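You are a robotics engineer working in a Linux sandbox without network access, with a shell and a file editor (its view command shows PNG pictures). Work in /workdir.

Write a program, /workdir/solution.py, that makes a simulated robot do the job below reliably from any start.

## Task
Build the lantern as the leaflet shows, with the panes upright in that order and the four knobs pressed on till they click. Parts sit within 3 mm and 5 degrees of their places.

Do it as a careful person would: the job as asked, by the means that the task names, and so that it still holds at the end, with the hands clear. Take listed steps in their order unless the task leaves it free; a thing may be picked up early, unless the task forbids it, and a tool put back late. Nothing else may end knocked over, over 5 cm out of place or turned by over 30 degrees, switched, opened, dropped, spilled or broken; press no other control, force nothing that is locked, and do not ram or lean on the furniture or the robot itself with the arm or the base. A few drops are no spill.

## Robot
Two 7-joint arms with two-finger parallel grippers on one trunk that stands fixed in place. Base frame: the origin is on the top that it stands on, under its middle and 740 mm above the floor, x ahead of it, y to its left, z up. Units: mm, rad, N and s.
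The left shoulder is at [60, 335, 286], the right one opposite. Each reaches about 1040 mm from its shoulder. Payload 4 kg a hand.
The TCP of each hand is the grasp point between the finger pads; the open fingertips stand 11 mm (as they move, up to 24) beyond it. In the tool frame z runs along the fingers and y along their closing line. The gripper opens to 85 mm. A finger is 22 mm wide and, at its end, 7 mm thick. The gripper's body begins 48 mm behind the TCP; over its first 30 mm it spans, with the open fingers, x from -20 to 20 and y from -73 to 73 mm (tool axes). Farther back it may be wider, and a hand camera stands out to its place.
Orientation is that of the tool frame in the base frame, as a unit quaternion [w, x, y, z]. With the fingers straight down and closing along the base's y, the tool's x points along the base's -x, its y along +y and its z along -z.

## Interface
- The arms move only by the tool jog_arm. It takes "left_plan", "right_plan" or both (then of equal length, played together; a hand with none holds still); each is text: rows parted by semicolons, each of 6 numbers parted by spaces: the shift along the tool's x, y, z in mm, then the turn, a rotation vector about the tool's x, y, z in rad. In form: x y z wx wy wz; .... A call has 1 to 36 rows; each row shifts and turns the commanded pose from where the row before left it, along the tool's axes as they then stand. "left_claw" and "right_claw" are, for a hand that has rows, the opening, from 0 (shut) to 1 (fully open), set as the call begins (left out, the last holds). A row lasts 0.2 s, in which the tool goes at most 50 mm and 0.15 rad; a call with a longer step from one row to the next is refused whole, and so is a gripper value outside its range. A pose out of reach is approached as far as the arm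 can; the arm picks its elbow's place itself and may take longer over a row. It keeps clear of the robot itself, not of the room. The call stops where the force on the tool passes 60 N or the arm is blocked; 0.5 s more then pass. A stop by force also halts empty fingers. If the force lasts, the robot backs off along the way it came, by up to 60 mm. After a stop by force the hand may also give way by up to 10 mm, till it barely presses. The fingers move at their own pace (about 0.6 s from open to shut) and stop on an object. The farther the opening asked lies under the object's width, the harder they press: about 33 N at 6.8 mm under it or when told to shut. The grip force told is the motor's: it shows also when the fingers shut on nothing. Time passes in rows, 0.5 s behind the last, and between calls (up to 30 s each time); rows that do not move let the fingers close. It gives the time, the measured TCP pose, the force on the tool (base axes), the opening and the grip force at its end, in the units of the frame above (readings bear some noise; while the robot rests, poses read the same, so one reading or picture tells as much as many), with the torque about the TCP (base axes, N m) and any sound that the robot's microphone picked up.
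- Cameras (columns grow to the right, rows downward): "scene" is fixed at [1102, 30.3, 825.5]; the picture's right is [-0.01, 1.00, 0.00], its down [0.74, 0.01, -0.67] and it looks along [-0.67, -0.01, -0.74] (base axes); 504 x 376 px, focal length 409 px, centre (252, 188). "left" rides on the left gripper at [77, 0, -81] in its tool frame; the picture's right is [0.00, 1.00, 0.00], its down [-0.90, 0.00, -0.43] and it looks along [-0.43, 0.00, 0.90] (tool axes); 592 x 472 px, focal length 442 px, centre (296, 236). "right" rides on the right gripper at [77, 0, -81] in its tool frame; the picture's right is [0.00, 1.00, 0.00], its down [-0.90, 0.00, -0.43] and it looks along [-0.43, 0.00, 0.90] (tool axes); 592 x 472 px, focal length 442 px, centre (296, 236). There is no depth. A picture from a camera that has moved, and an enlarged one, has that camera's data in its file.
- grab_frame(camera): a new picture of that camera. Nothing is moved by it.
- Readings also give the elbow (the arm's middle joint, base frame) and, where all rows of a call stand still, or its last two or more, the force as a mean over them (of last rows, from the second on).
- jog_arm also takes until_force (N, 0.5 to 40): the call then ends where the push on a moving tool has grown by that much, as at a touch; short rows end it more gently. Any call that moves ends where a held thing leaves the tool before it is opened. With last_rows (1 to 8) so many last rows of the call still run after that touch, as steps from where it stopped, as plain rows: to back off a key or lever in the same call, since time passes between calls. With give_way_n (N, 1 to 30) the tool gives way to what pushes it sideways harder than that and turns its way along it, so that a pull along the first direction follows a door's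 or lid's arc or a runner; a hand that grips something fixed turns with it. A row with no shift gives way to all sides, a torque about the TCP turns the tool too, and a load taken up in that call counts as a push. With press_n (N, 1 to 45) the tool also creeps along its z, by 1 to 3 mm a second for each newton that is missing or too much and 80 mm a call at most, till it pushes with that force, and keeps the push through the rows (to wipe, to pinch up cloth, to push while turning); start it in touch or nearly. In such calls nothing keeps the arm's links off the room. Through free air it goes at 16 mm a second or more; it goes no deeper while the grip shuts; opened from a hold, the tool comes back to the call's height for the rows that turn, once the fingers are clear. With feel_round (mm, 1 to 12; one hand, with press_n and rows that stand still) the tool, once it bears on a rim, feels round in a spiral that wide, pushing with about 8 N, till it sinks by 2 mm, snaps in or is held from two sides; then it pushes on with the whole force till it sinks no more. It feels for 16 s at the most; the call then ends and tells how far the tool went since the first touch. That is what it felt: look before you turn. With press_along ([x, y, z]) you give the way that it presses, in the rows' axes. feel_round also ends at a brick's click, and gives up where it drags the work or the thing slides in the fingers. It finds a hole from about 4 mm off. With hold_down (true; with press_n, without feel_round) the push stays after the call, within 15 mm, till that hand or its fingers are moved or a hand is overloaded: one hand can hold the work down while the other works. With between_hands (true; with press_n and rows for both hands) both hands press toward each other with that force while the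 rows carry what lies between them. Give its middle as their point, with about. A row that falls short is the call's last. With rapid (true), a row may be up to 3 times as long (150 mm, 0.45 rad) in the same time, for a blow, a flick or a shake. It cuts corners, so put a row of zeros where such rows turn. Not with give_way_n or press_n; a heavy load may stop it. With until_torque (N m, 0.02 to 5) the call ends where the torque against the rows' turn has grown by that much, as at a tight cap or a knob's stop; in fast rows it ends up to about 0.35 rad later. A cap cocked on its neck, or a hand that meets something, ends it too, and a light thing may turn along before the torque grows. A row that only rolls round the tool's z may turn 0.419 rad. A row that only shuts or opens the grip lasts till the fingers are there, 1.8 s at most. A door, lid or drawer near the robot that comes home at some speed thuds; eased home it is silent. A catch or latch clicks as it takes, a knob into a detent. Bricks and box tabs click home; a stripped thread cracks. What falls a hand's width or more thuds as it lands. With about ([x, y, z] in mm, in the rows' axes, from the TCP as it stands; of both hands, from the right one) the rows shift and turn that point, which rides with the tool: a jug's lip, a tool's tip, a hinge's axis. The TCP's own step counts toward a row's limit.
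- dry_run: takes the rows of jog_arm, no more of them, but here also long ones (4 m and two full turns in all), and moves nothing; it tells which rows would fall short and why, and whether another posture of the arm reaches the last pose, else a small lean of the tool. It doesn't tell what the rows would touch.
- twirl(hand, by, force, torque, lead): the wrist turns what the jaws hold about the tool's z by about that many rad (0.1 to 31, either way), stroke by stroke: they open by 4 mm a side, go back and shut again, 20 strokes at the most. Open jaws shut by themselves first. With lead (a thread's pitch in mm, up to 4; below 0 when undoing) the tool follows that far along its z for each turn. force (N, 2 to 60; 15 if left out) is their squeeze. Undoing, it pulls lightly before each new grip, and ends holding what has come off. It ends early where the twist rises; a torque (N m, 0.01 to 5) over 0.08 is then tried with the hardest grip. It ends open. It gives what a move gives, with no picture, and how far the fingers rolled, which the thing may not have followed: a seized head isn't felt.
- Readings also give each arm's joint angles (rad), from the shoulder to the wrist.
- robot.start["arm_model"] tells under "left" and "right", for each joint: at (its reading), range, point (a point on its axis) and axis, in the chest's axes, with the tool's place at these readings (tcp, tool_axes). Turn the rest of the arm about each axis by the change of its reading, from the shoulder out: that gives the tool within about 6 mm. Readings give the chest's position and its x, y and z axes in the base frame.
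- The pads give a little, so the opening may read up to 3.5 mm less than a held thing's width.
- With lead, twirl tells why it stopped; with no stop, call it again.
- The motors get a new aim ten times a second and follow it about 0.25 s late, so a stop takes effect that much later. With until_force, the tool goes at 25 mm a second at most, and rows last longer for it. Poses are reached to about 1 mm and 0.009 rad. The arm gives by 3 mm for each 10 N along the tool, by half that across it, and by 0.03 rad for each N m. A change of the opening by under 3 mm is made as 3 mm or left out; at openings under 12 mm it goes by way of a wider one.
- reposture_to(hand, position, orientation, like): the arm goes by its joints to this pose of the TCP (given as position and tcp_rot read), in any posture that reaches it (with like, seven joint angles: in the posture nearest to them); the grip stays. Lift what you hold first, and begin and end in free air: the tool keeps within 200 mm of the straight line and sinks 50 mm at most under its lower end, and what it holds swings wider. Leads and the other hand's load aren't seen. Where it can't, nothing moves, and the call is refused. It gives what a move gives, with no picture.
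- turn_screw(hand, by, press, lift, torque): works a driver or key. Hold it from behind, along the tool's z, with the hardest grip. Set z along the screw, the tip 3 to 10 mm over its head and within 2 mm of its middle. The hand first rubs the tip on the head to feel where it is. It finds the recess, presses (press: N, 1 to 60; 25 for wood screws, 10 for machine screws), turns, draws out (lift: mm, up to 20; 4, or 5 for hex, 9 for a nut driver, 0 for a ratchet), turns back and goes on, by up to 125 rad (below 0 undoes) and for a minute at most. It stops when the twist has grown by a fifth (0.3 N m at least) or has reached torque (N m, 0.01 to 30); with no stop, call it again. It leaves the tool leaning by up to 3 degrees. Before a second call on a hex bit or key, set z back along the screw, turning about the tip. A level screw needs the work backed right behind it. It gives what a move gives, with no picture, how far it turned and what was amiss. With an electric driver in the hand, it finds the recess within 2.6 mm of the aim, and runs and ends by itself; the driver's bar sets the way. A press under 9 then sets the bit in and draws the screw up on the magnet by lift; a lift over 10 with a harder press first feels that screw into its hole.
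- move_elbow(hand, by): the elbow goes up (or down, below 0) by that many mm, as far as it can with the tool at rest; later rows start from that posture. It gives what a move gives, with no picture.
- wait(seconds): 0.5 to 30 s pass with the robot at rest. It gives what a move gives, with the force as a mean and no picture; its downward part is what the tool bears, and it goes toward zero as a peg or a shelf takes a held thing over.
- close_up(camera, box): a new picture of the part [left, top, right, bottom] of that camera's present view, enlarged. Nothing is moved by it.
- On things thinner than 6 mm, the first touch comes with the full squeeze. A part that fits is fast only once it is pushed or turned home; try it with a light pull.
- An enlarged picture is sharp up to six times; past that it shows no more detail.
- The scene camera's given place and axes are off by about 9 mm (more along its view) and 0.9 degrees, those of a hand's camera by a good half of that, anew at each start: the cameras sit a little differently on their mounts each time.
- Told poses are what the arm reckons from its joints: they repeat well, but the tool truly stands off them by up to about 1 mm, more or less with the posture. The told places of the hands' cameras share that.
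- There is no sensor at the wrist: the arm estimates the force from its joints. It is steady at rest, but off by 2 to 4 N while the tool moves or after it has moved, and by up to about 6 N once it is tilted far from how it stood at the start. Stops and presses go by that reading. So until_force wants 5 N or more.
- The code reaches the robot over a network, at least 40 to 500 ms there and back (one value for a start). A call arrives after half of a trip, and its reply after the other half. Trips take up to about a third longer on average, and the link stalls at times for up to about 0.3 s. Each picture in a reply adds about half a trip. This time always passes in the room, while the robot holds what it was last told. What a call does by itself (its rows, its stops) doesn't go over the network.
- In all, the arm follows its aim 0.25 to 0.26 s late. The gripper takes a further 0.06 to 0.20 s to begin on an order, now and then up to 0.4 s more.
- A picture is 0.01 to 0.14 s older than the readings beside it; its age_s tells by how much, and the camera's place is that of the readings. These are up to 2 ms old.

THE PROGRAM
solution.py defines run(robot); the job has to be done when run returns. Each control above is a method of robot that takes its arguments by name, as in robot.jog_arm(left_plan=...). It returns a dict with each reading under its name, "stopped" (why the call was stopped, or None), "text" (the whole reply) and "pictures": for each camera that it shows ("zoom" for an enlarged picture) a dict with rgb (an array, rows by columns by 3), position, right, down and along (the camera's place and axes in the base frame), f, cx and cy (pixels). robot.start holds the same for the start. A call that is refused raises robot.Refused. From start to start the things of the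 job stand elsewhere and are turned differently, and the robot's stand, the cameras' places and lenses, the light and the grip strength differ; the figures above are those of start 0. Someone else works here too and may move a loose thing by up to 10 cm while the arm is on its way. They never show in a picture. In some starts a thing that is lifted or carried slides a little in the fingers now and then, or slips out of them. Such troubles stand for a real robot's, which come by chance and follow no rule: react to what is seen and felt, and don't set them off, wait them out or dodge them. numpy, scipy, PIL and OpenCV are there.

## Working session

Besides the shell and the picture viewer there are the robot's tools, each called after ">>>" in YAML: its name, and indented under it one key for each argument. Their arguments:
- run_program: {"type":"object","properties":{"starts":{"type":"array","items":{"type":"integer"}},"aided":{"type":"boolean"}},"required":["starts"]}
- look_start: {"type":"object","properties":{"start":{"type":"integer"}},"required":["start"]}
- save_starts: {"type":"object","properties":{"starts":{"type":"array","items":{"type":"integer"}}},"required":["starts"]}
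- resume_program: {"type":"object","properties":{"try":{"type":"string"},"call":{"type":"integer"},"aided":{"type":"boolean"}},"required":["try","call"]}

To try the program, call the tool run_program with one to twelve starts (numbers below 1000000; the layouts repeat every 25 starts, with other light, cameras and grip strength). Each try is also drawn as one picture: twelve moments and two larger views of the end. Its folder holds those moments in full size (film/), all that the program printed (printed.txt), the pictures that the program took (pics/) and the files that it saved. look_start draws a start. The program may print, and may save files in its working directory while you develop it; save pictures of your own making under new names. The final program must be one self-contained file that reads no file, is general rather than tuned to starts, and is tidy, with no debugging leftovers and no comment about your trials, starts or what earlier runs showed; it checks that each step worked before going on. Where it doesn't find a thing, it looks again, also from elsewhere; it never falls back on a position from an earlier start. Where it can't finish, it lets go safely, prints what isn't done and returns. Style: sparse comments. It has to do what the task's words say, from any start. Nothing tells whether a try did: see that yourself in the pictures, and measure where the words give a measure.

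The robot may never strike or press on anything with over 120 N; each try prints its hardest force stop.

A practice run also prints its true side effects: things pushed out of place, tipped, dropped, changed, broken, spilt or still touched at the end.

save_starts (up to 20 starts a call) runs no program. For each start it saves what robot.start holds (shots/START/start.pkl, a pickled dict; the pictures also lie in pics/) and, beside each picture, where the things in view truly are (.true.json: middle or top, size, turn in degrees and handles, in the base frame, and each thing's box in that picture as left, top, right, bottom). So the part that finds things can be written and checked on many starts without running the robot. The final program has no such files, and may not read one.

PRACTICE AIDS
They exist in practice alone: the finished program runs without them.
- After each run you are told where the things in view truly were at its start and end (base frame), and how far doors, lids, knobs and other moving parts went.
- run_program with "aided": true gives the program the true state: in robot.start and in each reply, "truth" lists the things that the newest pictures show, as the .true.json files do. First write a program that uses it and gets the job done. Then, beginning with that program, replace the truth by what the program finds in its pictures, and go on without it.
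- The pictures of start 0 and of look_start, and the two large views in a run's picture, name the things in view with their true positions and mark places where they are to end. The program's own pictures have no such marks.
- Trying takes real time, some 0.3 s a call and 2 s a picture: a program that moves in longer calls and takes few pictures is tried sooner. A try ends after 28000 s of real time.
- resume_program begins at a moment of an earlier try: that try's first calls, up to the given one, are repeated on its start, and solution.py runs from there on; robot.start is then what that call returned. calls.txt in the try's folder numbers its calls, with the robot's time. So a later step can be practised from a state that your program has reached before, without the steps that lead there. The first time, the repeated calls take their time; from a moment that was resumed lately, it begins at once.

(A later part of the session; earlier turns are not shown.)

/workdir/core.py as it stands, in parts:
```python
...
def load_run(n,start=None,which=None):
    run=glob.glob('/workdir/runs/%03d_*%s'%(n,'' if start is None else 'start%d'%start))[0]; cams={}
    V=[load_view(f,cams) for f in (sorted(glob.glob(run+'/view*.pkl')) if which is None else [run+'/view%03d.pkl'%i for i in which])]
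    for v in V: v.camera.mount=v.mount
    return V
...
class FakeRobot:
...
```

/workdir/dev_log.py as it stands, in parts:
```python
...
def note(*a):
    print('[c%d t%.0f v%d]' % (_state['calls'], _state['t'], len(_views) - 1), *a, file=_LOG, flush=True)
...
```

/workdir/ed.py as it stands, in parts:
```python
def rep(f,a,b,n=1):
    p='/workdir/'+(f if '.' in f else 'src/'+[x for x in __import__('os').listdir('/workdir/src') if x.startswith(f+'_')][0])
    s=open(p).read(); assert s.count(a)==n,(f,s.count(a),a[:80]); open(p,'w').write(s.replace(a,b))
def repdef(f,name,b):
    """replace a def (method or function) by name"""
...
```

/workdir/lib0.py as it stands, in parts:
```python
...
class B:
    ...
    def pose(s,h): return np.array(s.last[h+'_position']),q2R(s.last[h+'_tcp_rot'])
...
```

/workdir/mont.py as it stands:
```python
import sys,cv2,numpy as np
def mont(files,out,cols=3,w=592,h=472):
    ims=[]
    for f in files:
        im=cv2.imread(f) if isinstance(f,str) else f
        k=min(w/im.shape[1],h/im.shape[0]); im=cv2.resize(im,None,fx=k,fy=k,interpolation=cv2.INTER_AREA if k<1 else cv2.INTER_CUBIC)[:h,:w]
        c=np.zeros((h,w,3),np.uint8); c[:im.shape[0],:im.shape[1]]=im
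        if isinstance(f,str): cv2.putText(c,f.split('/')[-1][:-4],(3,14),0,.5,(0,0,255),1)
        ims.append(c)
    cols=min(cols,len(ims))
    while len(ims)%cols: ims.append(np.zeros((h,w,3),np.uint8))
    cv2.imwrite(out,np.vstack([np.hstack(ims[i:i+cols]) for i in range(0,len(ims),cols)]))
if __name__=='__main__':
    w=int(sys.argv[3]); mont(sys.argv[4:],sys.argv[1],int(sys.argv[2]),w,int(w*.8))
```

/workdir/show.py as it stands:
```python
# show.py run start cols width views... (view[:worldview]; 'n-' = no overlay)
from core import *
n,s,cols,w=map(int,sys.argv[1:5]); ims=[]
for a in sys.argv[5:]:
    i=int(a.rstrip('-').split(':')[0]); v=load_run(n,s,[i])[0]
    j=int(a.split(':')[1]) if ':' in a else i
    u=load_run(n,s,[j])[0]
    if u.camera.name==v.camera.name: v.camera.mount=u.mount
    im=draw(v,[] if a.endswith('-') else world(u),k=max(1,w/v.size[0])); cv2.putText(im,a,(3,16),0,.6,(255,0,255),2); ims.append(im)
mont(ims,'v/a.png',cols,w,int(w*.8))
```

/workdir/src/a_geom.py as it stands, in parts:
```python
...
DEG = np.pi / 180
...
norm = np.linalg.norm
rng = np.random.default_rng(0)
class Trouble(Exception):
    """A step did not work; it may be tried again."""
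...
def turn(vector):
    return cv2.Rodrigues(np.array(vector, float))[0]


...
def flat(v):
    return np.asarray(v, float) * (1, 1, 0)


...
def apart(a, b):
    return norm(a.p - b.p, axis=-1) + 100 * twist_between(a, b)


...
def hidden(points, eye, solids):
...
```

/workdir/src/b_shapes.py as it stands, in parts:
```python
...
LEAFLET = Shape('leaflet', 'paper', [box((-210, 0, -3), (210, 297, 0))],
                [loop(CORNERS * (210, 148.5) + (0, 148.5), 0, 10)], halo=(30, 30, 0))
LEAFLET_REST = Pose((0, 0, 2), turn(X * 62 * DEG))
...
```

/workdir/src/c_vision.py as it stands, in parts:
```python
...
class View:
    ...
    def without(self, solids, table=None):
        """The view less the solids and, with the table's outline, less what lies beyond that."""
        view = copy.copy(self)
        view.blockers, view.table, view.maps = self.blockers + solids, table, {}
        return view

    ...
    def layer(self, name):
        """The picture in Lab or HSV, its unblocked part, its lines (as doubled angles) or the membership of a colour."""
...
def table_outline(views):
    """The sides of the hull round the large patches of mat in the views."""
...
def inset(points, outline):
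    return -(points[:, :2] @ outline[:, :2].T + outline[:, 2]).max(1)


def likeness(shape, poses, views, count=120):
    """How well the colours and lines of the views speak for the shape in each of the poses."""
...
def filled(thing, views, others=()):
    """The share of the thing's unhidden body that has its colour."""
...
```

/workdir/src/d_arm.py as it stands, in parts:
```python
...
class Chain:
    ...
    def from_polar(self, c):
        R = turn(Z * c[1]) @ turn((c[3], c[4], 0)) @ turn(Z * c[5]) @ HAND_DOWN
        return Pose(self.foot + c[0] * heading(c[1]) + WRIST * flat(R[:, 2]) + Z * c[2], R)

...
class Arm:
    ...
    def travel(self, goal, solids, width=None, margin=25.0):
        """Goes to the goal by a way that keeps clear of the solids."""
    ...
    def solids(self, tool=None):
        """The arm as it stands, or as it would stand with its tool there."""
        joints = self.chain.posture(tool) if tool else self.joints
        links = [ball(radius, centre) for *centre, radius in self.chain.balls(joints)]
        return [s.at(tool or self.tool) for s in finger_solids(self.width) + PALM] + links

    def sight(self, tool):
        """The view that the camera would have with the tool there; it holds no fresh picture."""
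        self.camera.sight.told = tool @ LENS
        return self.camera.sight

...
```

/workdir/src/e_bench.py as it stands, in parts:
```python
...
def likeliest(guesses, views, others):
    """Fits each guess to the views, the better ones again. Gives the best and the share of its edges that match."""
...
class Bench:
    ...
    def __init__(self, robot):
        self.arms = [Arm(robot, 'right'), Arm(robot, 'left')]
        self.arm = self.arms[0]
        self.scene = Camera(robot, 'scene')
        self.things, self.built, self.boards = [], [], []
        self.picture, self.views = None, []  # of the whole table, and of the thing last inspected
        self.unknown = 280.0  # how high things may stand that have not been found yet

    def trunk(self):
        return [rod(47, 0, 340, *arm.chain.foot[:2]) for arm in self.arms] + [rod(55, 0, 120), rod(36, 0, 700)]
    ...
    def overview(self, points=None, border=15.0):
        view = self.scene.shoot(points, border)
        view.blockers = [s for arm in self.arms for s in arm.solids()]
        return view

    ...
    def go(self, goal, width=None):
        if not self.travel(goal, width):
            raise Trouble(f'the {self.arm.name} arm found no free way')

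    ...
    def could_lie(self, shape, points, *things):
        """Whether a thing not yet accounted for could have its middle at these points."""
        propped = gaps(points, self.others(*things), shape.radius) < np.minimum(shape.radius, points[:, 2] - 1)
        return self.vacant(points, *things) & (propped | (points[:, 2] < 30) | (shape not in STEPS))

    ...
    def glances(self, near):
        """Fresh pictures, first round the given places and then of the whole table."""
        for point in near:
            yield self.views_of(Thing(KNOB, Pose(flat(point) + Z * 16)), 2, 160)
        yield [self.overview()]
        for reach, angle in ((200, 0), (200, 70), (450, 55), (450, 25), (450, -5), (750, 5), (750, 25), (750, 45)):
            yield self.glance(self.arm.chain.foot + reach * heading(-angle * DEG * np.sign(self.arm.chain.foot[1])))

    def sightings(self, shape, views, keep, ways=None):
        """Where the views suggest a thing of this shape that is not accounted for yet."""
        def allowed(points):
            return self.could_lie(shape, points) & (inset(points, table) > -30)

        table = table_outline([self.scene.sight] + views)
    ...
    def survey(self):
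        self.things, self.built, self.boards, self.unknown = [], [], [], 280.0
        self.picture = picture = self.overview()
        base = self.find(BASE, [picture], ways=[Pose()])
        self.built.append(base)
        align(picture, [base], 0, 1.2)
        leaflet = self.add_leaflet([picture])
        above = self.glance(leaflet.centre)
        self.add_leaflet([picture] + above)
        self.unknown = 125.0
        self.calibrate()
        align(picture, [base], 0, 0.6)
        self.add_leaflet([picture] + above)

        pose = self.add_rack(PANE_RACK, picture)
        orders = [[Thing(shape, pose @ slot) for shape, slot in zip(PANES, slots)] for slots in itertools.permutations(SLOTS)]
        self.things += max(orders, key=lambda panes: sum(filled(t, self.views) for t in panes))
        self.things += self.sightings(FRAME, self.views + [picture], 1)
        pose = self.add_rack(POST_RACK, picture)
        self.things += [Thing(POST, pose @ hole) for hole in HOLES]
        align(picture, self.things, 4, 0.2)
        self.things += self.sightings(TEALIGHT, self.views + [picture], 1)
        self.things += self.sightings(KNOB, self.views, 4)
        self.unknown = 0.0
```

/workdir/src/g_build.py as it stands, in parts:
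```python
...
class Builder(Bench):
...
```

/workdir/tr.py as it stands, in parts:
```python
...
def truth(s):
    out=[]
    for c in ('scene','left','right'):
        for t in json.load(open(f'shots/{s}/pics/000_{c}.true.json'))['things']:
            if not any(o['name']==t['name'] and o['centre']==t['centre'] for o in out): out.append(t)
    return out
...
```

```bash
cd /workdir && cat tr.py && cat > th.py <<'E'
from core import *
from tr import truth
import os
rows=[]
for run in sorted(glob.glob('runs/02[2-5]_*')):
    n=int(run[5:8]); s=int(run.split('start')[1]); v=load_run(n,s,[0])[0]
    T=truth(s%25); P=np.array([t['centre'] for t in T],float)
    L=[t for t in T if 'leaflet' in t['name']]; B=[t for t in T if 'base' in t['name']]
    d=np.subtract(L[0]['centre'],B[0]['centre']) if L and B else np.zeros(3)
    print(s,s%25,v.pose.p.round(),'f%.0f'%v.f,'hid %.2f'%hidden(P,v.pose.p,v.blockers).mean(),'open %.2f'%v.layer('open').mean(),'leaf-base',norm(d[:2]).round(), (turn(-Z*L[0]['yaw']*DEG)@d).round()[:2] if L else '')
E
python3 th.py
```

```text
import json,pickle,numpy as np
def truth(s):
    out=[]
    for c in ('scene','left','right'):
        for t in json.load(open(f'shots/{s}/pics/000_{c}.true.json'))['things']:
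            if not any(o['name']==t['name'] and o['centre']==t['centre'] for o in out): out.append(t)
    return out
if __name__=='__main__':
  for s in range(27):
    T=truth(s)
    def f(n): return ' '.join('(%d,%d,%d y%d%s)'%(*t['centre'],t['yaw'],' T%d'%t['tilt'] if t['tilt']>3 else '') for t in T if n in t['name'])
    P=[t for t in T if 'post' in t['name']]
    print(s,'base',f('base'),'tea',f('tea'),'frame',f('frame'),'leafl',f('leaflet'),'\n   knobs',f('knob'),'\n   posts',P[0]['centre'][:2],P[-1]['centre'][:2],P[0]['yaw'],'sun',f('sun'),'leaf',f('leaf p'),[t['name'] for t in T if not any(k in t['name'] for k in('lantern','pane','tea'))])
100 0 [1352.  236. 1036.] f516 hid 0.00 open 0.97 leaf-base 231.0 [-13. 231.]
102 2 [1140. -514.  757.] f376 hid 0.00 open 0.95 leaf-base 205.0 [ 48. 199.]
103 3 [1170.   59.  739.] f416 hid 0.00 open 0.98 leaf-base 253.0 [114. 226.]
106 6 [1453.   16. 1065.] f516 hid 0.00 open 0.97 leaf-base 265.0 [-35. 262.]
109 9 [ 995. -653.  783.] f395 hid 0.00 open 0.92 leaf-base 234.0 [  3. 234.]
110 10 [1493. -843.  786.] f516 hid 0.00 open 0.94 leaf-base 221.0 [ 36. 218.]
111 11 [ 482. -709. 1348.] f516 hid 0.25 open 0.85 leaf-base 249.0 [ 22. 248.]
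112 12 [1004. -649.  848.] f484 hid 0.00 open 0.98 leaf-base 195.0 [-27. 193.]
113 13 [1392.  258. 1055.] f516 hid 0.00 open 0.95 leaf-base 0.0 
114 14 [1104.    5.  856.] f406 hid 0.00 open 0.99 leaf-base 0.0 
115 15 [ 201. -680.  605.] f473 hid 0.00 open 0.95 leaf-base 226.0 [ -5. 226.]
116 16 [ 925. -670.  880.] f476 hid 0.00 open 0.95 leaf-base 258.0 [-56. 252.]
117 17 [1045. -692.  788.] f412 hid 0.00 open 0.94 leaf-base 275.0 [-45. 271.]
119 19 [ 989. -688.  838.] f474 hid 0.00 open 0.97 leaf-base 246.0 [  9. 246.]
120 20 [1150. -605. 1141.] f516 hid 0.00 open 0.91 leaf-base 256.0 [  5. 256.]
121 21 [1447.  195.  937.] f516 hid 0.00 open 0.97 leaf-base 0.0 
123 23 [1148.  117.  744.] f392 hid 0.00 open 0.99 leaf-base 259.0 [ 16. 258.]
140 15 [1152.  137.  746.] f468 hid 0.00 open 1.00 leaf-base 226.0 [ -5. 226.]
2 2 [1031. -758.  692.] f415 hid 0.00 open 0.94 leaf-base 205.0 [ 48. 199.]
22 22 [1274. -608. 1074.] f516 hid 0.00 open 0.92 leaf-base 228.0 [-34. 225.]
9 9 [1135. -689.  645.] f425 hid 0.00 open 0.95 leaf-base 234.0 [  3. 234.]
141 16 [1191. -623.  666.] f454 hid 0.00 open 0.98 leaf-base 258.0 [-56. 252.]
142 17 [1332. -724. 1047.] f516 hid 0.00 open 0.95 leaf-base 275.0 [-45. 271.]
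143 18 [ 982. -443.  892.] f367 hid 0.00 open 0.93 leaf-base 267.0 [-40. 264.]
144 19 [1046. -518.  875.] f412 hid 0.00 open 0.97 leaf-base 246.0 [  9. 246.]
145 20 [ 918. -533.  871.] f420 hid 0.00 open 0.93 leaf-base 256.0 [  5. 256.]
146 21 [1362.  218. 1028.] f516 hid 0.00 open 0.98 leaf-base 0.0 
147 22 [1197. -722. 1088.] f516 hid 0.00 open 0.91 leaf-base 228.0 [-34. 225.]
148 23 [1123.  121.  772.] f387 hid 0.00 open 0.99 leaf-base 259.0 [ 16. 258.]
149 24 [1067. -624.  835.] f442 hid 0.00 open 0.94 leaf-base 217.0 [ 15. 216.]
150 0 [ 120. -703.  602.] f423 hid 0.00 open 0.90 leaf-base 231.0 [-13. 231.]
151 1 [1039. -586.  819.] f412 hid 0.00 open 0.94 leaf-base 232.0 [ -3. 232.]
152 2 [1109. -623.  719.] f387 hid 0.00 open 0.95 leaf-base 205.0 [ 48. 199.]
153 3 [ 507. -694.  744.] f478 hid 0.62 open 0.47 leaf-base 253.0 [114. 226.]
154 4 [1110. -635.  769.] f415 hid 0.00 open 0.96 leaf-base 210.0 [ 40. 206.]
155 5 [1580.   16.  770.] f516 hid 0.00 open 0.95 leaf-base 275.0 [ -1. 275.]
156 6 [  366. -1057.   830.] f516 hid 0.31 open 0.74 leaf-base 265.0 [-35. 262.]
157 7 [ 187. -975.  832.] f516 hid 0.00 open 0.71 leaf-base 0.0 
158 8 [1111.   57.  810.] f451 hid 0.00 open 1.00 leaf-base 237.0 [ 65. 228.]
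159 9 [1202. -547.  629.] f404 hid 0.00 open 0.96 leaf-base 234.0 [  3. 234.]
160 10 [1210. -622.  683.] f458 hid 0.00 open 0.98 leaf-base 221.0 [ 36. 218.]
161 11 [1145. -808. 1083.] f516 hid 0.00 open 0.93 leaf-base 249.0 [ 22. 248.]
162 12 [1120. -575.  766.] f442 hid 0.00 open 0.97 leaf-base 195.0 [-27. 193.]
163 13 [1190.   80.  787.] f450 hid 0.00 open 0.98 leaf-base 0.0 
164 14 [ 682. -116. 1058.] f513 hid 0.00 open 1.00 leaf-base 0.0 
```

```bash
cd /workdir; python3 - <<'E'
from core import *
V=load_run(25,153)
print([(i,v.camera.name[0]) for i,v in enumerate(V) if v.camera.name=='scene'])
E
grep -n "did not arrive" runs/025_start153/log.txt | cut -c1-420; sed -n 105,122p src/b_shapes.py
```

```text
[(0, 's'), (2, 's'), (16, 's'), (45, 's'), (67, 's'), (89, 's')]
143:[c185 t391 v58] TROUBLE the left arm did not arrive (stopped in row 10 (left hand): the force on the tool passed its limit at 74 N (the readings are from after the stop); the commanded pose is now the measured one)
201:[c243 t503 v77] TROUBLE the left arm did not arrive (stopped in row 11 (left hand): the force on the tool passed its limit at 72 N (the readings are from after the stop); the commanded pose is now the measured one)

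SLOTS = [Pose((-75, y, 9)) for y in (-87, -29, 29, 87)]
PANE_BOARD = Shape('pane board', 'board', [box((-120, -120, 0), (120, 120, 9))]
                   + [box((-30, 2 * s, 0), (30, 8 * s, 16)).at(slot) for slot in SLOTS for s in (-1, 1)],
                   [square(120, z, 5) for z in (0, 9)]
                   + [moved(loop(CORNERS * (30, 3) + (0, y), 16, 4), slot) for slot in SLOTS for y in (-5, 5)], halo=(20, 20, 0))
PANE_RACK = assembly('pane rack', 'stained', [Thing(PANE_BOARD, Pose())] + [Thing(pane('pane', 'stained'), s) for s in SLOTS])

LEAFLET = Shape('leaflet', 'paper', [box((-210, 0, -3), (210, 297, 0))],
                [loop(CORNERS * (210, 148.5) + (0, 148.5), 0, 10)], halo=(30, 30, 0))
LEAFLET_REST = Pose((0, 0, 2), turn(X * 62 * DEG))
LEAFLET.solids += [part.at(LEAFLET_REST.inv())  # its stand
                   for part in (box((-235, 0, 0), (235, 230, 22)), box((-190, 70, 0), (190, 210, 110)))]
LEAFLET.cues['paper', 0.6] = rng.uniform((-210, 0, 0), (210, 297, 0), (150, 3))
LEAFLET.cues['paper', -0.7] = rng.uniform((15, 30, 0), (190, 100, 0), (150, 3))  # its two dark figures

STEPS = [TEALIGHT] + [POST] * 4 + PANES + [FRAME] + [KNOB] * 4
```

```bash
cd /workdir && python3 show.py 25 153 3 520 45- 67- 89-
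```

```text
(no output)
```

View /workdir/v/a.png

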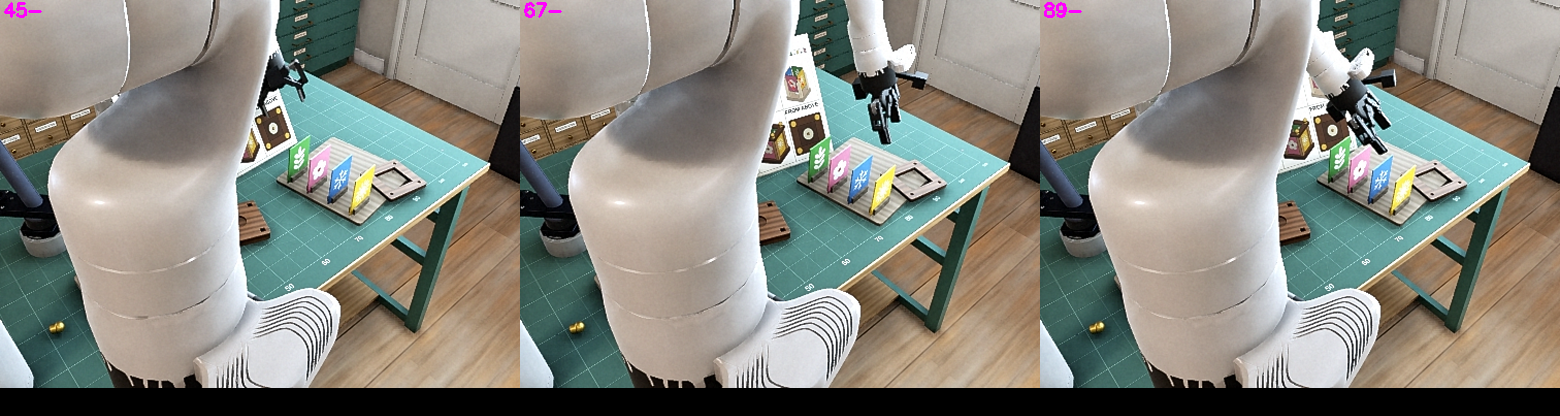

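>>> save_starts:
  starts: [1000,1001,1002,1003,1004,1005,1006,1007,1008,1009,1010,1011,1012,1013,1014,1015,1016,1017,1018,1019]

```text
shots/1000: start.pkl, pics/000_scene.true.json, pics/000_right.true.json, pics/000_left.true.json
shots/1001: start.pkl, pics/000_scene.true.json, pics/000_right.true.json, pics/000_left.true.json
shots/1002: start.pkl, pics/000_scene.true.json, pics/000_right.true.json, pics/000_left.true.json
shots/1003: start.pkl, pics/000_scene.true.json, pics/000_right.true.json, pics/000_left.true.json
shots/1004: start.pkl, pics/000_scene.true.json, pics/000_right.true.json, pics/000_left.true.json
shots/1005: start.pkl, pics/000_scene.true.json, pics/000_right.true.json, pics/000_left.true.json
shots/1006: start.pkl, pics/000_scene.true.json, pics/000_right.true.json, pics/000_left.true.json
shots/1007: start.pkl, pics/000_scene.true.json, pics/000_right.true.json, pics/000_left.true.json
shots/1008: start.pkl, pics/000_scene.true.json, pics/000_right.true.json, pics/000_left.true.json
shots/1009: start.pkl, pics/000_scene.true.json, pics/000_right.true.json, pics/000_left.true.json
shots/1010: start.pkl, pics/000_scene.true.json, pics/000_right.true.json, pics/000_left.true.json
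shots/1011: start.pkl, pics/000_scene.true.json, pics/000_right.true.json, pics/000_left.true.json
shots/1012: start.pkl, pics/000_scene.true.json, pics/000_right.true.json, pics/000_left.true.json
shots/1013: start.pkl, pics/000_scene.true.json, pics/000_right.true.json, pics/000_left.true.json
shots/1014: start.pkl, pics/000_scene.true.json, pics/000_right.true.json, pics/000_left.true.json
shots/1015: start.pkl, pics/000_scene.true.json, pics/000_right.true.json, pics/000_left.true.json
shots/1016: start.pkl, pics/000_scene.true.json, pics/000_right.true.json, pics/000_left.true.json
shots/1017: start.pkl, pics/000_scene.true.json, pics/000_right.true.json, pics/000_left.true.json
shots/1018: start.pkl, pics/000_scene.true.json, pics/000_right.true.json, pics/000_left.true.json
shots/1019: start.pkl, pics/000_scene.true.json, pics/000_right.true.json, pics/000_left.true.json
```

>>> save_starts:
  starts: [1020,1021,1022,1023,1024,1025,1026,1027,1028,1029,1030,1031,1032,1033,1034,1035,1036,1037,1038,1039]

```text
shots/1020: start.pkl, pics/000_scene.true.json, pics/000_right.true.json, pics/000_left.true.json
shots/1021: start.pkl, pics/000_scene.true.json, pics/000_right.true.json, pics/000_left.true.json
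shots/1022: start.pkl, pics/000_scene.true.json, pics/000_right.true.json, pics/000_left.true.json
shots/1023: start.pkl, pics/000_scene.true.json, pics/000_right.true.json, pics/000_left.true.json
shots/1024: start.pkl, pics/000_scene.true.json, pics/000_right.true.json, pics/000_left.true.json
shots/1025: start.pkl, pics/000_scene.true.json, pics/000_right.true.json, pics/000_left.true.json
shots/1026: start.pkl, pics/000_scene.true.json, pics/000_right.true.json, pics/000_left.true.json
shots/1027: start.pkl, pics/000_scene.true.json, pics/000_right.true.json, pics/000_left.true.json
shots/1028: start.pkl, pics/000_scene.true.json, pics/000_right.true.json, pics/000_left.true.json
shots/1029: start.pkl, pics/000_scene.true.json, pics/000_right.true.json, pics/000_left.true.json
shots/1030: start.pkl, pics/000_scene.true.json, pics/000_right.true.json, pics/000_left.true.json
shots/1031: start.pkl, pics/000_scene.true.json, pics/000_right.true.json, pics/000_left.true.json
shots/1032: start.pkl, pics/000_scene.true.json, pics/000_right.true.json, pics/000_left.true.json
shots/1033: start.pkl, pics/000_scene.true.json, pics/000_right.true.json, pics/000_left.true.json
shots/1034: start.pkl, pics/000_scene.true.json, pics/000_right.true.json, pics/000_left.true.json
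shots/1035: start.pkl, pics/000_scene.true.json, pics/000_right.true.json, pics/000_left.true.json
shots/1036: start.pkl, pics/000_scene.true.json, pics/000_right.true.json, pics/000_left.true.json
shots/1037: start.pkl, pics/000_scene.true.json, pics/000_right.true.json, pics/000_left.true.json
shots/1038: start.pkl, pics/000_scene.true.json, pics/000_right.true.json, pics/000_left.true.json
shots/1039: start.pkl, pics/000_scene.true.json, pics/000_right.true.json, pics/000_left.true.json
```

>>> save_starts:
  starts: [153,156,157,111,164,1040,1041,1042,1043,1044,1045,1046,1047,1048,1049,1050,1051,1052,1053,1054]

```text
shots/153: start.pkl, pics/000_scene.true.json, pics/000_right.true.json, pics/000_left.true.json
shots/156: start.pkl, pics/000_scene.true.json, pics/000_right.true.json, pics/000_left.true.json
shots/157: start.pkl, pics/000_scene.true.json, pics/000_right.true.json, pics/000_left.true.json
shots/111: start.pkl, pics/000_scene.true.json, pics/000_right.true.json, pics/000_left.true.json
shots/164: start.pkl, pics/000_scene.true.json, pics/000_right.true.json, pics/000_left.true.json
shots/1040: start.pkl, pics/000_scene.true.json, pics/000_right.true.json, pics/000_left.true.json
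shots/1041: start.pkl, pics/000_scene.true.json, pics/000_right.true.json, pics/000_left.true.json
shots/1042: start.pkl, pics/000_scene.true.json, pics/000_right.true.json, pics/000_left.true.json
shots/1043: start.pkl, pics/000_scene.true.json, pics/000_right.true.json, pics/000_left.true.json
shots/1044: start.pkl, pics/000_scene.true.json, pics/000_right.true.json, pics/000_left.true.json
shots/1045: start.pkl, pics/000_scene.true.json, pics/000_right.true.json, pics/000_left.true.json
shots/1046: start.pkl, pics/000_scene.true.json, pics/000_right.true.json, pics/000_left.true.json
shots/1047: start.pkl, pics/000_scene.true.json, pics/000_right.true.json, pics/000_left.true.json
shots/1048: start.pkl, pics/000_scene.true.json, pics/000_right.true.json, pics/000_left.true.json
shots/1049: start.pkl, pics/000_scene.true.json, pics/000_right.true.json, pics/000_left.true.json
shots/1050: start.pkl, pics/000_scene.true.json, pics/000_right.true.json, pics/000_left.true.json
shots/1051: start.pkl, pics/000_scene.true.json, pics/000_right.true.json, pics/000_left.true.json
shots/1052: start.pkl, pics/000_scene.true.json, pics/000_right.true.json, pics/000_left.true.json
shots/1053: start.pkl, pics/000_scene.true.json, pics/000_right.true.json, pics/000_left.true.json
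shots/1054: start.pkl, pics/000_scene.true.json, pics/000_right.true.json, pics/000_left.true.json
```

```bash
cd /workdir; cat > th.py <<'E'
from core import *
from tr import truth
import os
C=[(450,.5),(330,.5),(330,.9),(330,1.3),(330,1.7),(450,0.1)]
n=0
for s in sorted(map(int,os.listdir('shots'))):
    b=Builder(FakeRobot(s)); v=b.scene.sight
    P=np.array([t['centre'] for t in truth(s)],float); P=np.vstack([P+d for d in rng.normal(0,30,(6,3))])
    table=table_outline([v]); out=[];n+=1
    for arm in b.arms:
        h=[];o=[]
        for r,a in C:
            sol=arm.solids(arm.chain.from_polar([r,a*np.sign(arm.chain.foot[1]),400,0,0,0]))
            h.append(hidden(P,v.pose.p,sol).mean())
            if h[0]<.02: break
            o.append(1-v.without(sol,table).layer('open').mean()/v.without([],table).layer('open').mean())
        if h[0]>=.02: print(s,arm.name,v.pose.p.round(),'things',np.array(h),'table',np.array(o))
print(n)
E
python3 th.py
```

```text
53 right [ 355. -638.  801.] things [0.55 0.7  0.   0.   0.   0.09] table [0.62 0.69 0.07 0.   0.   0.11]
56 right [ 470. -668.  789.] things [0.85 0.48 0.   0.   0.   0.32] table [0.77 0.42 0.01 0.   0.   0.32]
111 right [ 482. -709. 1348.] things [0.27 0.27 0.   0.   0.   0.26] table [0.21 0.17 0.05 0.   0.   0.29]
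153 right [ 507. -694.  744.] things [0.64 0.38 0.   0.   0.   0.32] table [0.62 0.32 0.   0.   0.   0.38]
156 right [  366. -1057.   830.] things [0.4  0.16 0.35 0.   0.   0.17] table [0.29 0.35 0.28 0.02 0.   0.09]
1003 right [ 310. -758.  629.] things [0.02 0.61 0.78 0.   0.   0.01] table [0.04 0.51 0.74 0.   0.   0.03]
1013 right [  359. -1028.   897.] things [0.29 0.28 0.49 0.   0.   0.11] table [0.23 0.24 0.35 0.16 0.   0.12]
1028 right [  514. -1038.   865.] things [0.28 0.24 0.08 0.   0.   0.15] table [0.34 0.21 0.12 0.   0.   0.22]
1031 right [ 432. -918. 1033.] things [0.35 0.39 0.15 0.   0.   0.25] table [0.39 0.33 0.26 0.01 0.   0.26]
1033 right [  405. -1007.   939.] things [0.31 0.3  0.32 0.   0.   0.22] table [0.3  0.27 0.33 0.05 0.   0.15]
117
```

```bash
cd /workdir && cat ed.py && grep -n "home(" src/*.py sim.py dev_*.py | cut -c1-170 && python3 - <<'E'
from tr import truth
import numpy as np
m=0
for s in range(25):
    T=truth(s)+truth(1000+s)+truth(1025+s); B=[t for t in T if 'base' in t['name']][0]
    print(s,max((round(np.hypot(*np.subtract(t['centre'],B['centre'])[:2])),t['name']) for t in T if 'board' in t['name'] or 'rack' in t['name'] or 'leaflet' in t['name'] or 'post' in t['name']),end='; ')
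E
cat dev_log.py dev_run.py
```

```text
def rep(f,a,b,n=1):
    p='/workdir/'+(f if '.' in f else 'src/'+[x for x in __import__('os').listdir('/workdir/src') if x.startswith(f+'_')][0])
    s=open(p).read(); assert s.count(a)==n,(f,s.count(a),a[:80]); open(p,'w').write(s.replace(a,b))
def repdef(f,name,b):
    """replace a def (method or function) by name"""
    import re
    p='/workdir/src/'+[x for x in __import__('os').listdir('/workdir/src') if x.startswith(f+'_')][0]
    L=open(p).read().split('\n'); ks=[k for k,l in enumerate(L) if re.match(r'\s*def %s\('%name,l) and len(l)-len(l.lstrip())<=4]; assert len(ks)==1,(name,ks)
    k=ks[0]; ind=len(L[k])-len(L[k].lstrip()); e=k+1
    while e<len(L) and (not L[e].strip() or len(L[e])-len(L[e].lstrip())>ind): e+=1
    while not L[e-1].strip(): e-=1
    if b: L[k:e]=b.strip('\n').split('\n')
    else: del L[k:e+(1 if ind else 2)]
    open(p,'w').write('\n'.join(L))
src/e_bench.py:93:    def home(self, arm):
src/e_bench.py:105:            arm.reposture(self.home(arm))
src/e_bench.py:112:        if not arm.travel(self.home(arm), self.obstacles()):
src/e_bench.py:114:        arm.reposture(self.home(arm))
src/e_bench.py:129:            self.go(self.home(self.arm))
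src/g_build.py:161:        solids = {arm: fixed + idle.solids(self.home(idle)) for arm, idle in zip(self.arms, self.arms[::-1])}
src/g_build.py:454:        self.go(self.home(self.arm))
sim.py:114:        b.arm.release(85); b.go(b.home(b.arm)); drop(b,p,b.r); raise Trouble('drop '+p.shape.name.split()[-1])
0 (345, 'lantern post'); 1 (318, 'lantern pane board'); 2 (314, 'lantern post'); 3 (305, 'lantern post'); 4 (289, 'lantern post'); 5 (341, 'lantern post'); 6 (339, 'lantern post'); 7 (340, 'lantern post'); 8 (325, 'lantern post'); 9 (309, 'lantern post'); 10 (294, 'lantern post'); 11 (346, 'lantern post'); 12 (291, 'lantern post'); 13 (302, 'lantern post'); 14 (383, 'lantern post'); 15 (334, 'lantern post'); 16 (365, 'lantern post'); 17 (360, 'lantern post'); 18 (366, 'lantern post'); 19 (317, 'lantern post'); 20 (305, 'lantern post'); 21 (339, 'lantern post'); 22 (364, 'lantern post'); 23 (311, 'lantern post'); 24 (315, 'lantern post'); import pickle, time
np.set_printoptions(suppress=True, linewidth=200, precision=2)
_views = []
_LOG = open('log.txt', 'w')
_state = {'truth': None, 'calls': 0, 't': 0}
def note(*a):
    print('[c%d t%.0f v%d]' % (_state['calls'], _state['t'], len(_views) - 1), *a, file=_LOG, flush=True)
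def _keep(view, extra=None):
    P = view.told
    pic = dict(position=P.p, right=P.x, down=P.y, along=P.z, f=view.f, cx=view.middle[0] + .5, cy=view.middle[1] + .5)
    pickle.dump(dict(pic=pic, png=cv2.imencode('.png', view.rgb)[1], cam=view.camera.name, mount=(view.camera.mount.p, view.camera.mount.R), truth=_state['truth'], extra=extra,
                     blockers=[(s.kind, s.pose.p, s.pose.R, s.half) for s in view.blockers]), open('view%03d.pkl' % len(_views), 'wb'))
    view.number = len(_views)
    _views.append(0)
def desc(t): return 'None' if t is None else '%s c%s yaw%.1f lean%.1f/%.0f'%(t.shape.name,t.centre.round(1),bearing(t.pose.x)/DEG,t.lean/DEG,bearing(t.pose.z)/DEG)
def hook(owner, name, after):
    f = owner[name] if isinstance(owner, dict) else getattr(owner, name)
    def g(*a, **k):
        r = f(*a, **k); after(r, *a, **k); return r
    owner.__setitem__(name, g) if isinstance(owner, dict) else setattr(owner, name, g)
def _world():
    b = _state['bench']
    return dict(things=[(t.shape.name, t.pose.p, t.pose.R, t in b.built, t is b.arm.load) for t in b.things], tool=(b.arm.tool.p, b.arm.tool.R), width=b.arm.width, call=_state['calls'])
hook(Bench, '__init__', lambda r, b, *a: _state.update(bench=b))
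hook(Arm, 'look', lambda v, *a, **k: _keep(v, _world()))
hook(Bench, 'overview', lambda v, *a, **k: _keep(v, _world()))
hook(globals(), 'likeliest', lambda r, g, v, o: g and g[0].shape is not LEAFLET and note('  likeliest', len(g), desc(r[0]), round(r[1], 2), r[0] and round(filled(r[0], v, o), 2)))
hook(globals(), 'calibrate', lambda r, c, t, *a: note('  calibrate', r, c.mount.p, rotvec(c.mount.R) / DEG, desc(t[0])))
hook(globals(), 'align', lambda r, v, *a: r or note('  align failed'))
hook(Bench, 'add_leaflet', lambda r, b, v: note('leaflet', len(v), desc(r)))
hook(Bench, 'straighten', lambda r, b, t: r and note('STRAIGHTENED', t))
hook(Bench, 'inspect', lambda r, b, t, *a, **k: note('inspect', r, desc(t)))
hook(Bench, 'sightings', lambda r, *a, **k: note('sightings', [desc(t) for t in r[:4]]))
hook(Arm, 'travel', lambda r, a, g, *x, **k: r or note('  no way to', a.chain.polar(g)))
hook(Trouble, '__init__', lambda r, e, *a: note('TROUBLE', *a))
class Spy:
    def __init__(s, robot): s.r = robot; s.start = robot.start; s.Refused = robot.Refused
    def __getattr__(s, n):
        def call(**k):
            _state['calls'] += 1
            r = getattr(s.r, n)(**k)
            _state['t'] = r.get('t', _state['t'])
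            if r.get('truth'): _state['truth'] = r['truth']
            odd = [l for l in r['text'].split('\n') if not l.startswith(('t:', 'left_', 'right_', 'chest', 'left joints', 'right joints', 'taken', 'every row', 'stops so far')) and 'of its own' not in l]
            if odd or r['stopped']: note('   ', n, str(r['stopped']).replace('the force on the tool changed by as much as was asked; the commanded pose now lies on the row\'s line, as far along as the tool got', 'touch'), [o[:230] for o in odd if str(r['stopped']) not in o])
            return r
        return call
def _off(part, t):
    d = t.inv() @ part.pose
    return d.p, rotvec(d.R) / DEG
hook(Builder, 'plan', lambda r, b, p: r and note('plan', p.shape.name, r.arm.name, 'tilt', round(between(r.grasp.hand.z, -Z) / DEG), r.grasp.exact, r.grasp.hand.p, r.opening, r.arm.chain.polar(r.pose @ r.grasp.hand), 'cost', round(r.cost), [round(c) for c, _ in b.staging], 'cpu', round(time.process_time())))
hook(Builder, 'take', lambda r, b, p: note('took', desc(p), 'width', b.arm.width, b.arm.reply[b.arm.name + '_finger_force']))
hook(Builder, 'gauge', lambda r, b, v: note('  gauge', len(v), round(r, 2), (b.arm.grip @ b.grasp.hand) @ (Z * 12) - Z * 12, rotvec((b.arm.grip @ b.grasp.hand).R) / DEG))
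_line_up = Builder.line_up
def line_up(b, p, t, d, tol):
    note('  off', *_off(p, t), 'drift', b.arm.drifts[-1], len(b.arm.drifts)); return _line_up(b, p, t, d, tol)
Builder.line_up = line_up
hook(Builder, 'watch', lambda r, b, p, g: g and note('  watch', len(r), desc(g[0]), [round(fit(copies(g), [v], level(.01, .01, .01), 1, b.others(*g)), 2) for v in r]))
hook(Builder, 'lower', lambda r, b, p, t, d: note('  lower', r is None, *(_off(p, t) if r is None else [r - t.p - Z * d])))
hook(globals(), 'likeliest_hole', lambda r, m, s: m and note('  hole', r, 'last miss', m[-1], 'sight', s))
hook(Builder, 'press', lambda r, b, *a: note('PRESSED', b.all_clicked()))
hook(Builder, 'put', lambda r, b, p: note('PUT', bool(r), desc(p), *_off(p, min(b.seats(p.shape), key=lambda s: apart(s, p.pose)))))
hook(Arm, 'jog', lambda r, a, p, w=None, **k: 'press_n' in k and note('  pressed', k['press_n'], a.tool.p, a.reply[a.name + '_wrist_force'], a.width))
hook(Arm, 'travel', lambda r, a, g, *x, **k: r and apart(a.tool, g) > 4 and note('  arrived off', a.tool.p - g.p, twist_between(a.tool, g)))
def _save(r, b, *a):
    S = dict(things=[(t.shape.name, t.pose.p, t.pose.R) for t in b.things], built=[b.things.index(t) for t in b.built], boards=[b.things.index(t) for t in b.boards], arm=b.arms.index(b.arm),
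             arms=[(a.camera.mount.p, a.camera.mount.R, a.calibrated, a.offsets, a.aim.p, a.aim.R, {k: v for k, v in a.reply.items() if k != 'pictures'}) for a in b.arms], scene=(b.scene.mount.p, b.scene.mount.R), picture=b.picture.rgb,
             start=b.arm.robot.start, calls=_state['calls'])
    pickle.dump(S, open('state%04d.pkl' % _state['calls'], 'wb')); note('STATE', len(b.built))
hook(Builder, 'mount', _save); hook(Bench, 'survey', _save)
_run = run
def run(robot):
    robot = Spy(robot)
    if RESUME:
        S = pickle.loads(RESUME); robot.start = S['start']; _state['calls'] = S['calls']
        def survey(b):
            names = {s.name: s for s in STEPS + [BASE, LEAFLET, POST_BOARD, PANE_BOARD]}
            b.things = [Thing(names[n], Pose(p, R)) for n, p, R in S['things']]
            b.built, b.boards, b.arm, b.unknown = [b.things[k] for k in S['built']], [b.things[k] for k in S['boards']], b.arms[S['arm']], 0
            for a, (p, R, c, o, ap, aR, reply) in zip(b.arms, S['arms']):
                a.camera.mount, a.calibrated, a.offsets, a.aim = Pose(p, R), c, o, Pose(ap, aR); a.read(reply); a.clicks = 0
            b.arm.clicks = max(0, sum(t.shape is KNOB for t in b.built) - 1)
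            b.scene.mount = Pose(*S['scene']); b.picture = b.scene.sight.without([]); b.picture.rgb = S['picture']
        Builder.survey, Builder.unfold = survey, lambda b: None
    try: _run(robot)
    except Exception:
        import traceback; note(traceback.format_exc()); print(traceback.format_exc()[-700:])
    note('END cpu', time.process_time())
DROPS = {}
_travel = Arm.travel
def travel(a, goal, solids, *x, **k):
    share = a.load and DROPS.get(a.load.shape.name, []) and DROPS[a.load.shape.name].pop(0)
    if not share: return _travel(a, goal, solids, *x, **k)
    def jog(poses, width=None):
        n = max(1, int(share * len(poses))); Arm.jog(a, poses[:n]); note('TROUBLE TESTDROP', desc(a.load))
        Arm.jog(a, poses[n - 1:n] * 2 + poses[n:n + 2], a.width + 12); raise a.loss()
    a.jog = jog
    try: return _travel(a, goal, solids, *x, **k)
    finally: del a.jog
Arm.travel = travel
def _follows(ok, a, path, solids):
    q = a.joints
    for pose in path * bool(ok): q = a.chain.solve(q, pose)
    a.foreseen = q
hook(Arm, 'follows', _follows)
def _elbow(r, a, g, *x, **k):
    if r:
        d = norm(a.chain.forward(a.foreseen)[1][3] - a.chain.forward(a.joints)[1][3])
        if d > 30: note('  elbow off', round(d), a.foreseen, a.joints)
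hook(Arm, 'travel', _elbow)
```

```bash
cd /workdir && python3 - <<'E'
from ed import *
rep('e','''        self.unknown = 280.0  # how high things may stand that have not been found yet
''','''        self.unknown = 280.0  # how high things may stand that have not been found yet
        self.berths = {arm: self.berth(arm) for arm in self.arms}
''')
repdef('e','home','''
    def home(self, arm, reach=450, angle=0.5):
        return arm.chain.from_polar([reach, angle * np.sign(arm.chain.foot[1]), 400, 0, 0, 0])

    def berth(self, arm):
        """Where the arm waits: at home, or farther aside if it would hide much from the scene camera there."""
        poses = self.home(arm), self.home(arm, 330, 1.35)
        shown = [self.scene.sight.without(arm.solids(pose)).layer('open').mean() for pose in poses]
        return poses[int(shown[1] > 1.12 * shown[0])]
''')
rep('e','''            self.go(self.home(self.arm))
''','''            self.go(self.berths[self.arm])
''')
rep('g','idle.solids(self.home(idle))','idle.solids(self.berths[idle])')
rep('g','self.go(self.home(self.arm))','self.go(self.berths[self.arm])')
rep('e','''            return self.could_lie(shape, points) & (inset(points, table) > -30)
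''','''            by_the_work = not (ways and self.built) or norm(flat(points - self.built[0].centre), axis=1) < 500
            return self.could_lie(shape, points) & (inset(points, table) > -30) & by_the_work
''')
repdef('e','add_leaflet','''
    def add_leaflet(self, views, elsewhere=()):
        """Finds the leaflet on its stand, which faces the work."""
        self.things = [t for t in self.things if t.shape is not LEAFLET]
        for pictures in itertools.chain([views], elsewhere):
            guesses = [likeliest([t], pictures, [])[0] for t in self.sightings(LEAFLET, pictures, 8, [LEAFLET_REST])
                       if flat(self.built[0].centre - t.centre) @ t.pose.z > 0 and filled(t, pictures) > 0.42]
            if guesses:
                self.things.append(max(guesses, key=lambda t: likeness(LEAFLET, t.pose, pictures) + filled(t, pictures)))
                return self.things[-1]
        raise Trouble('no leaflet was found')
''')
rep('e','''        self.picture = picture = self.overview()
''','''        self.travel(self.berths[self.arm])
        self.picture = picture = self.overview()
''')
rep('e','leaflet = self.add_leaflet([picture])','leaflet = self.add_leaflet([picture], self.glances([]))')
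rep('dev_log.py',"lambda r, b, v: note('leaflet'","lambda r, b, v, *a: note('leaflet'")
E
cat > th.py <<'E'
from core import *
from tr import truth
import os
for s in sorted(map(int,os.listdir('shots'))):
    b=Builder(FakeRobot(s)); v=b.scene.sight
    P=np.array([t['centre'] for t in truth(s)],float); P=np.vstack([P+d for d in rng.normal(0,30,(6,3))])
    for arm in b.arms:
        h=[hidden(P,v.pose.p,arm.solids(p)).mean() for p in (b.home(arm),b.berths[arm])]
        aside=apart(b.home(arm),b.berths[arm])>1
        if aside or h[1]>.01: print(s,arm.name,v.pose.p.round(),aside,np.array(h))
E
python3 th.py
```

```text
17 right [1085. -705. 1209.] False [0.01 0.01]
53 right [ 355. -638.  801.] True [0.55 0.  ]
56 right [ 470. -668.  789.] True [0.85 0.  ]
111 right [ 482. -709. 1348.] True [0.27 0.  ]
153 right [ 507. -694.  744.] True [0.64 0.  ]
156 right [  366. -1057.   830.] True [0.4 0. ]
1001 right [1111. -929. 1009.] False [0.01 0.01]
1003 right [ 310. -758.  629.] True [0.02 0.  ]
1013 right [  359. -1028.   897.] True [0.29 0.  ]
1027 right [1195. -743. 1089.] False [0.01 0.01]
1028 right [  514. -1038.   865.] True [0.28 0.  ]
1031 right [ 432. -918. 1033.] True [0.35 0.  ]
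1033 right [  405. -1007.   939.] True [0.31 0.  ]
```

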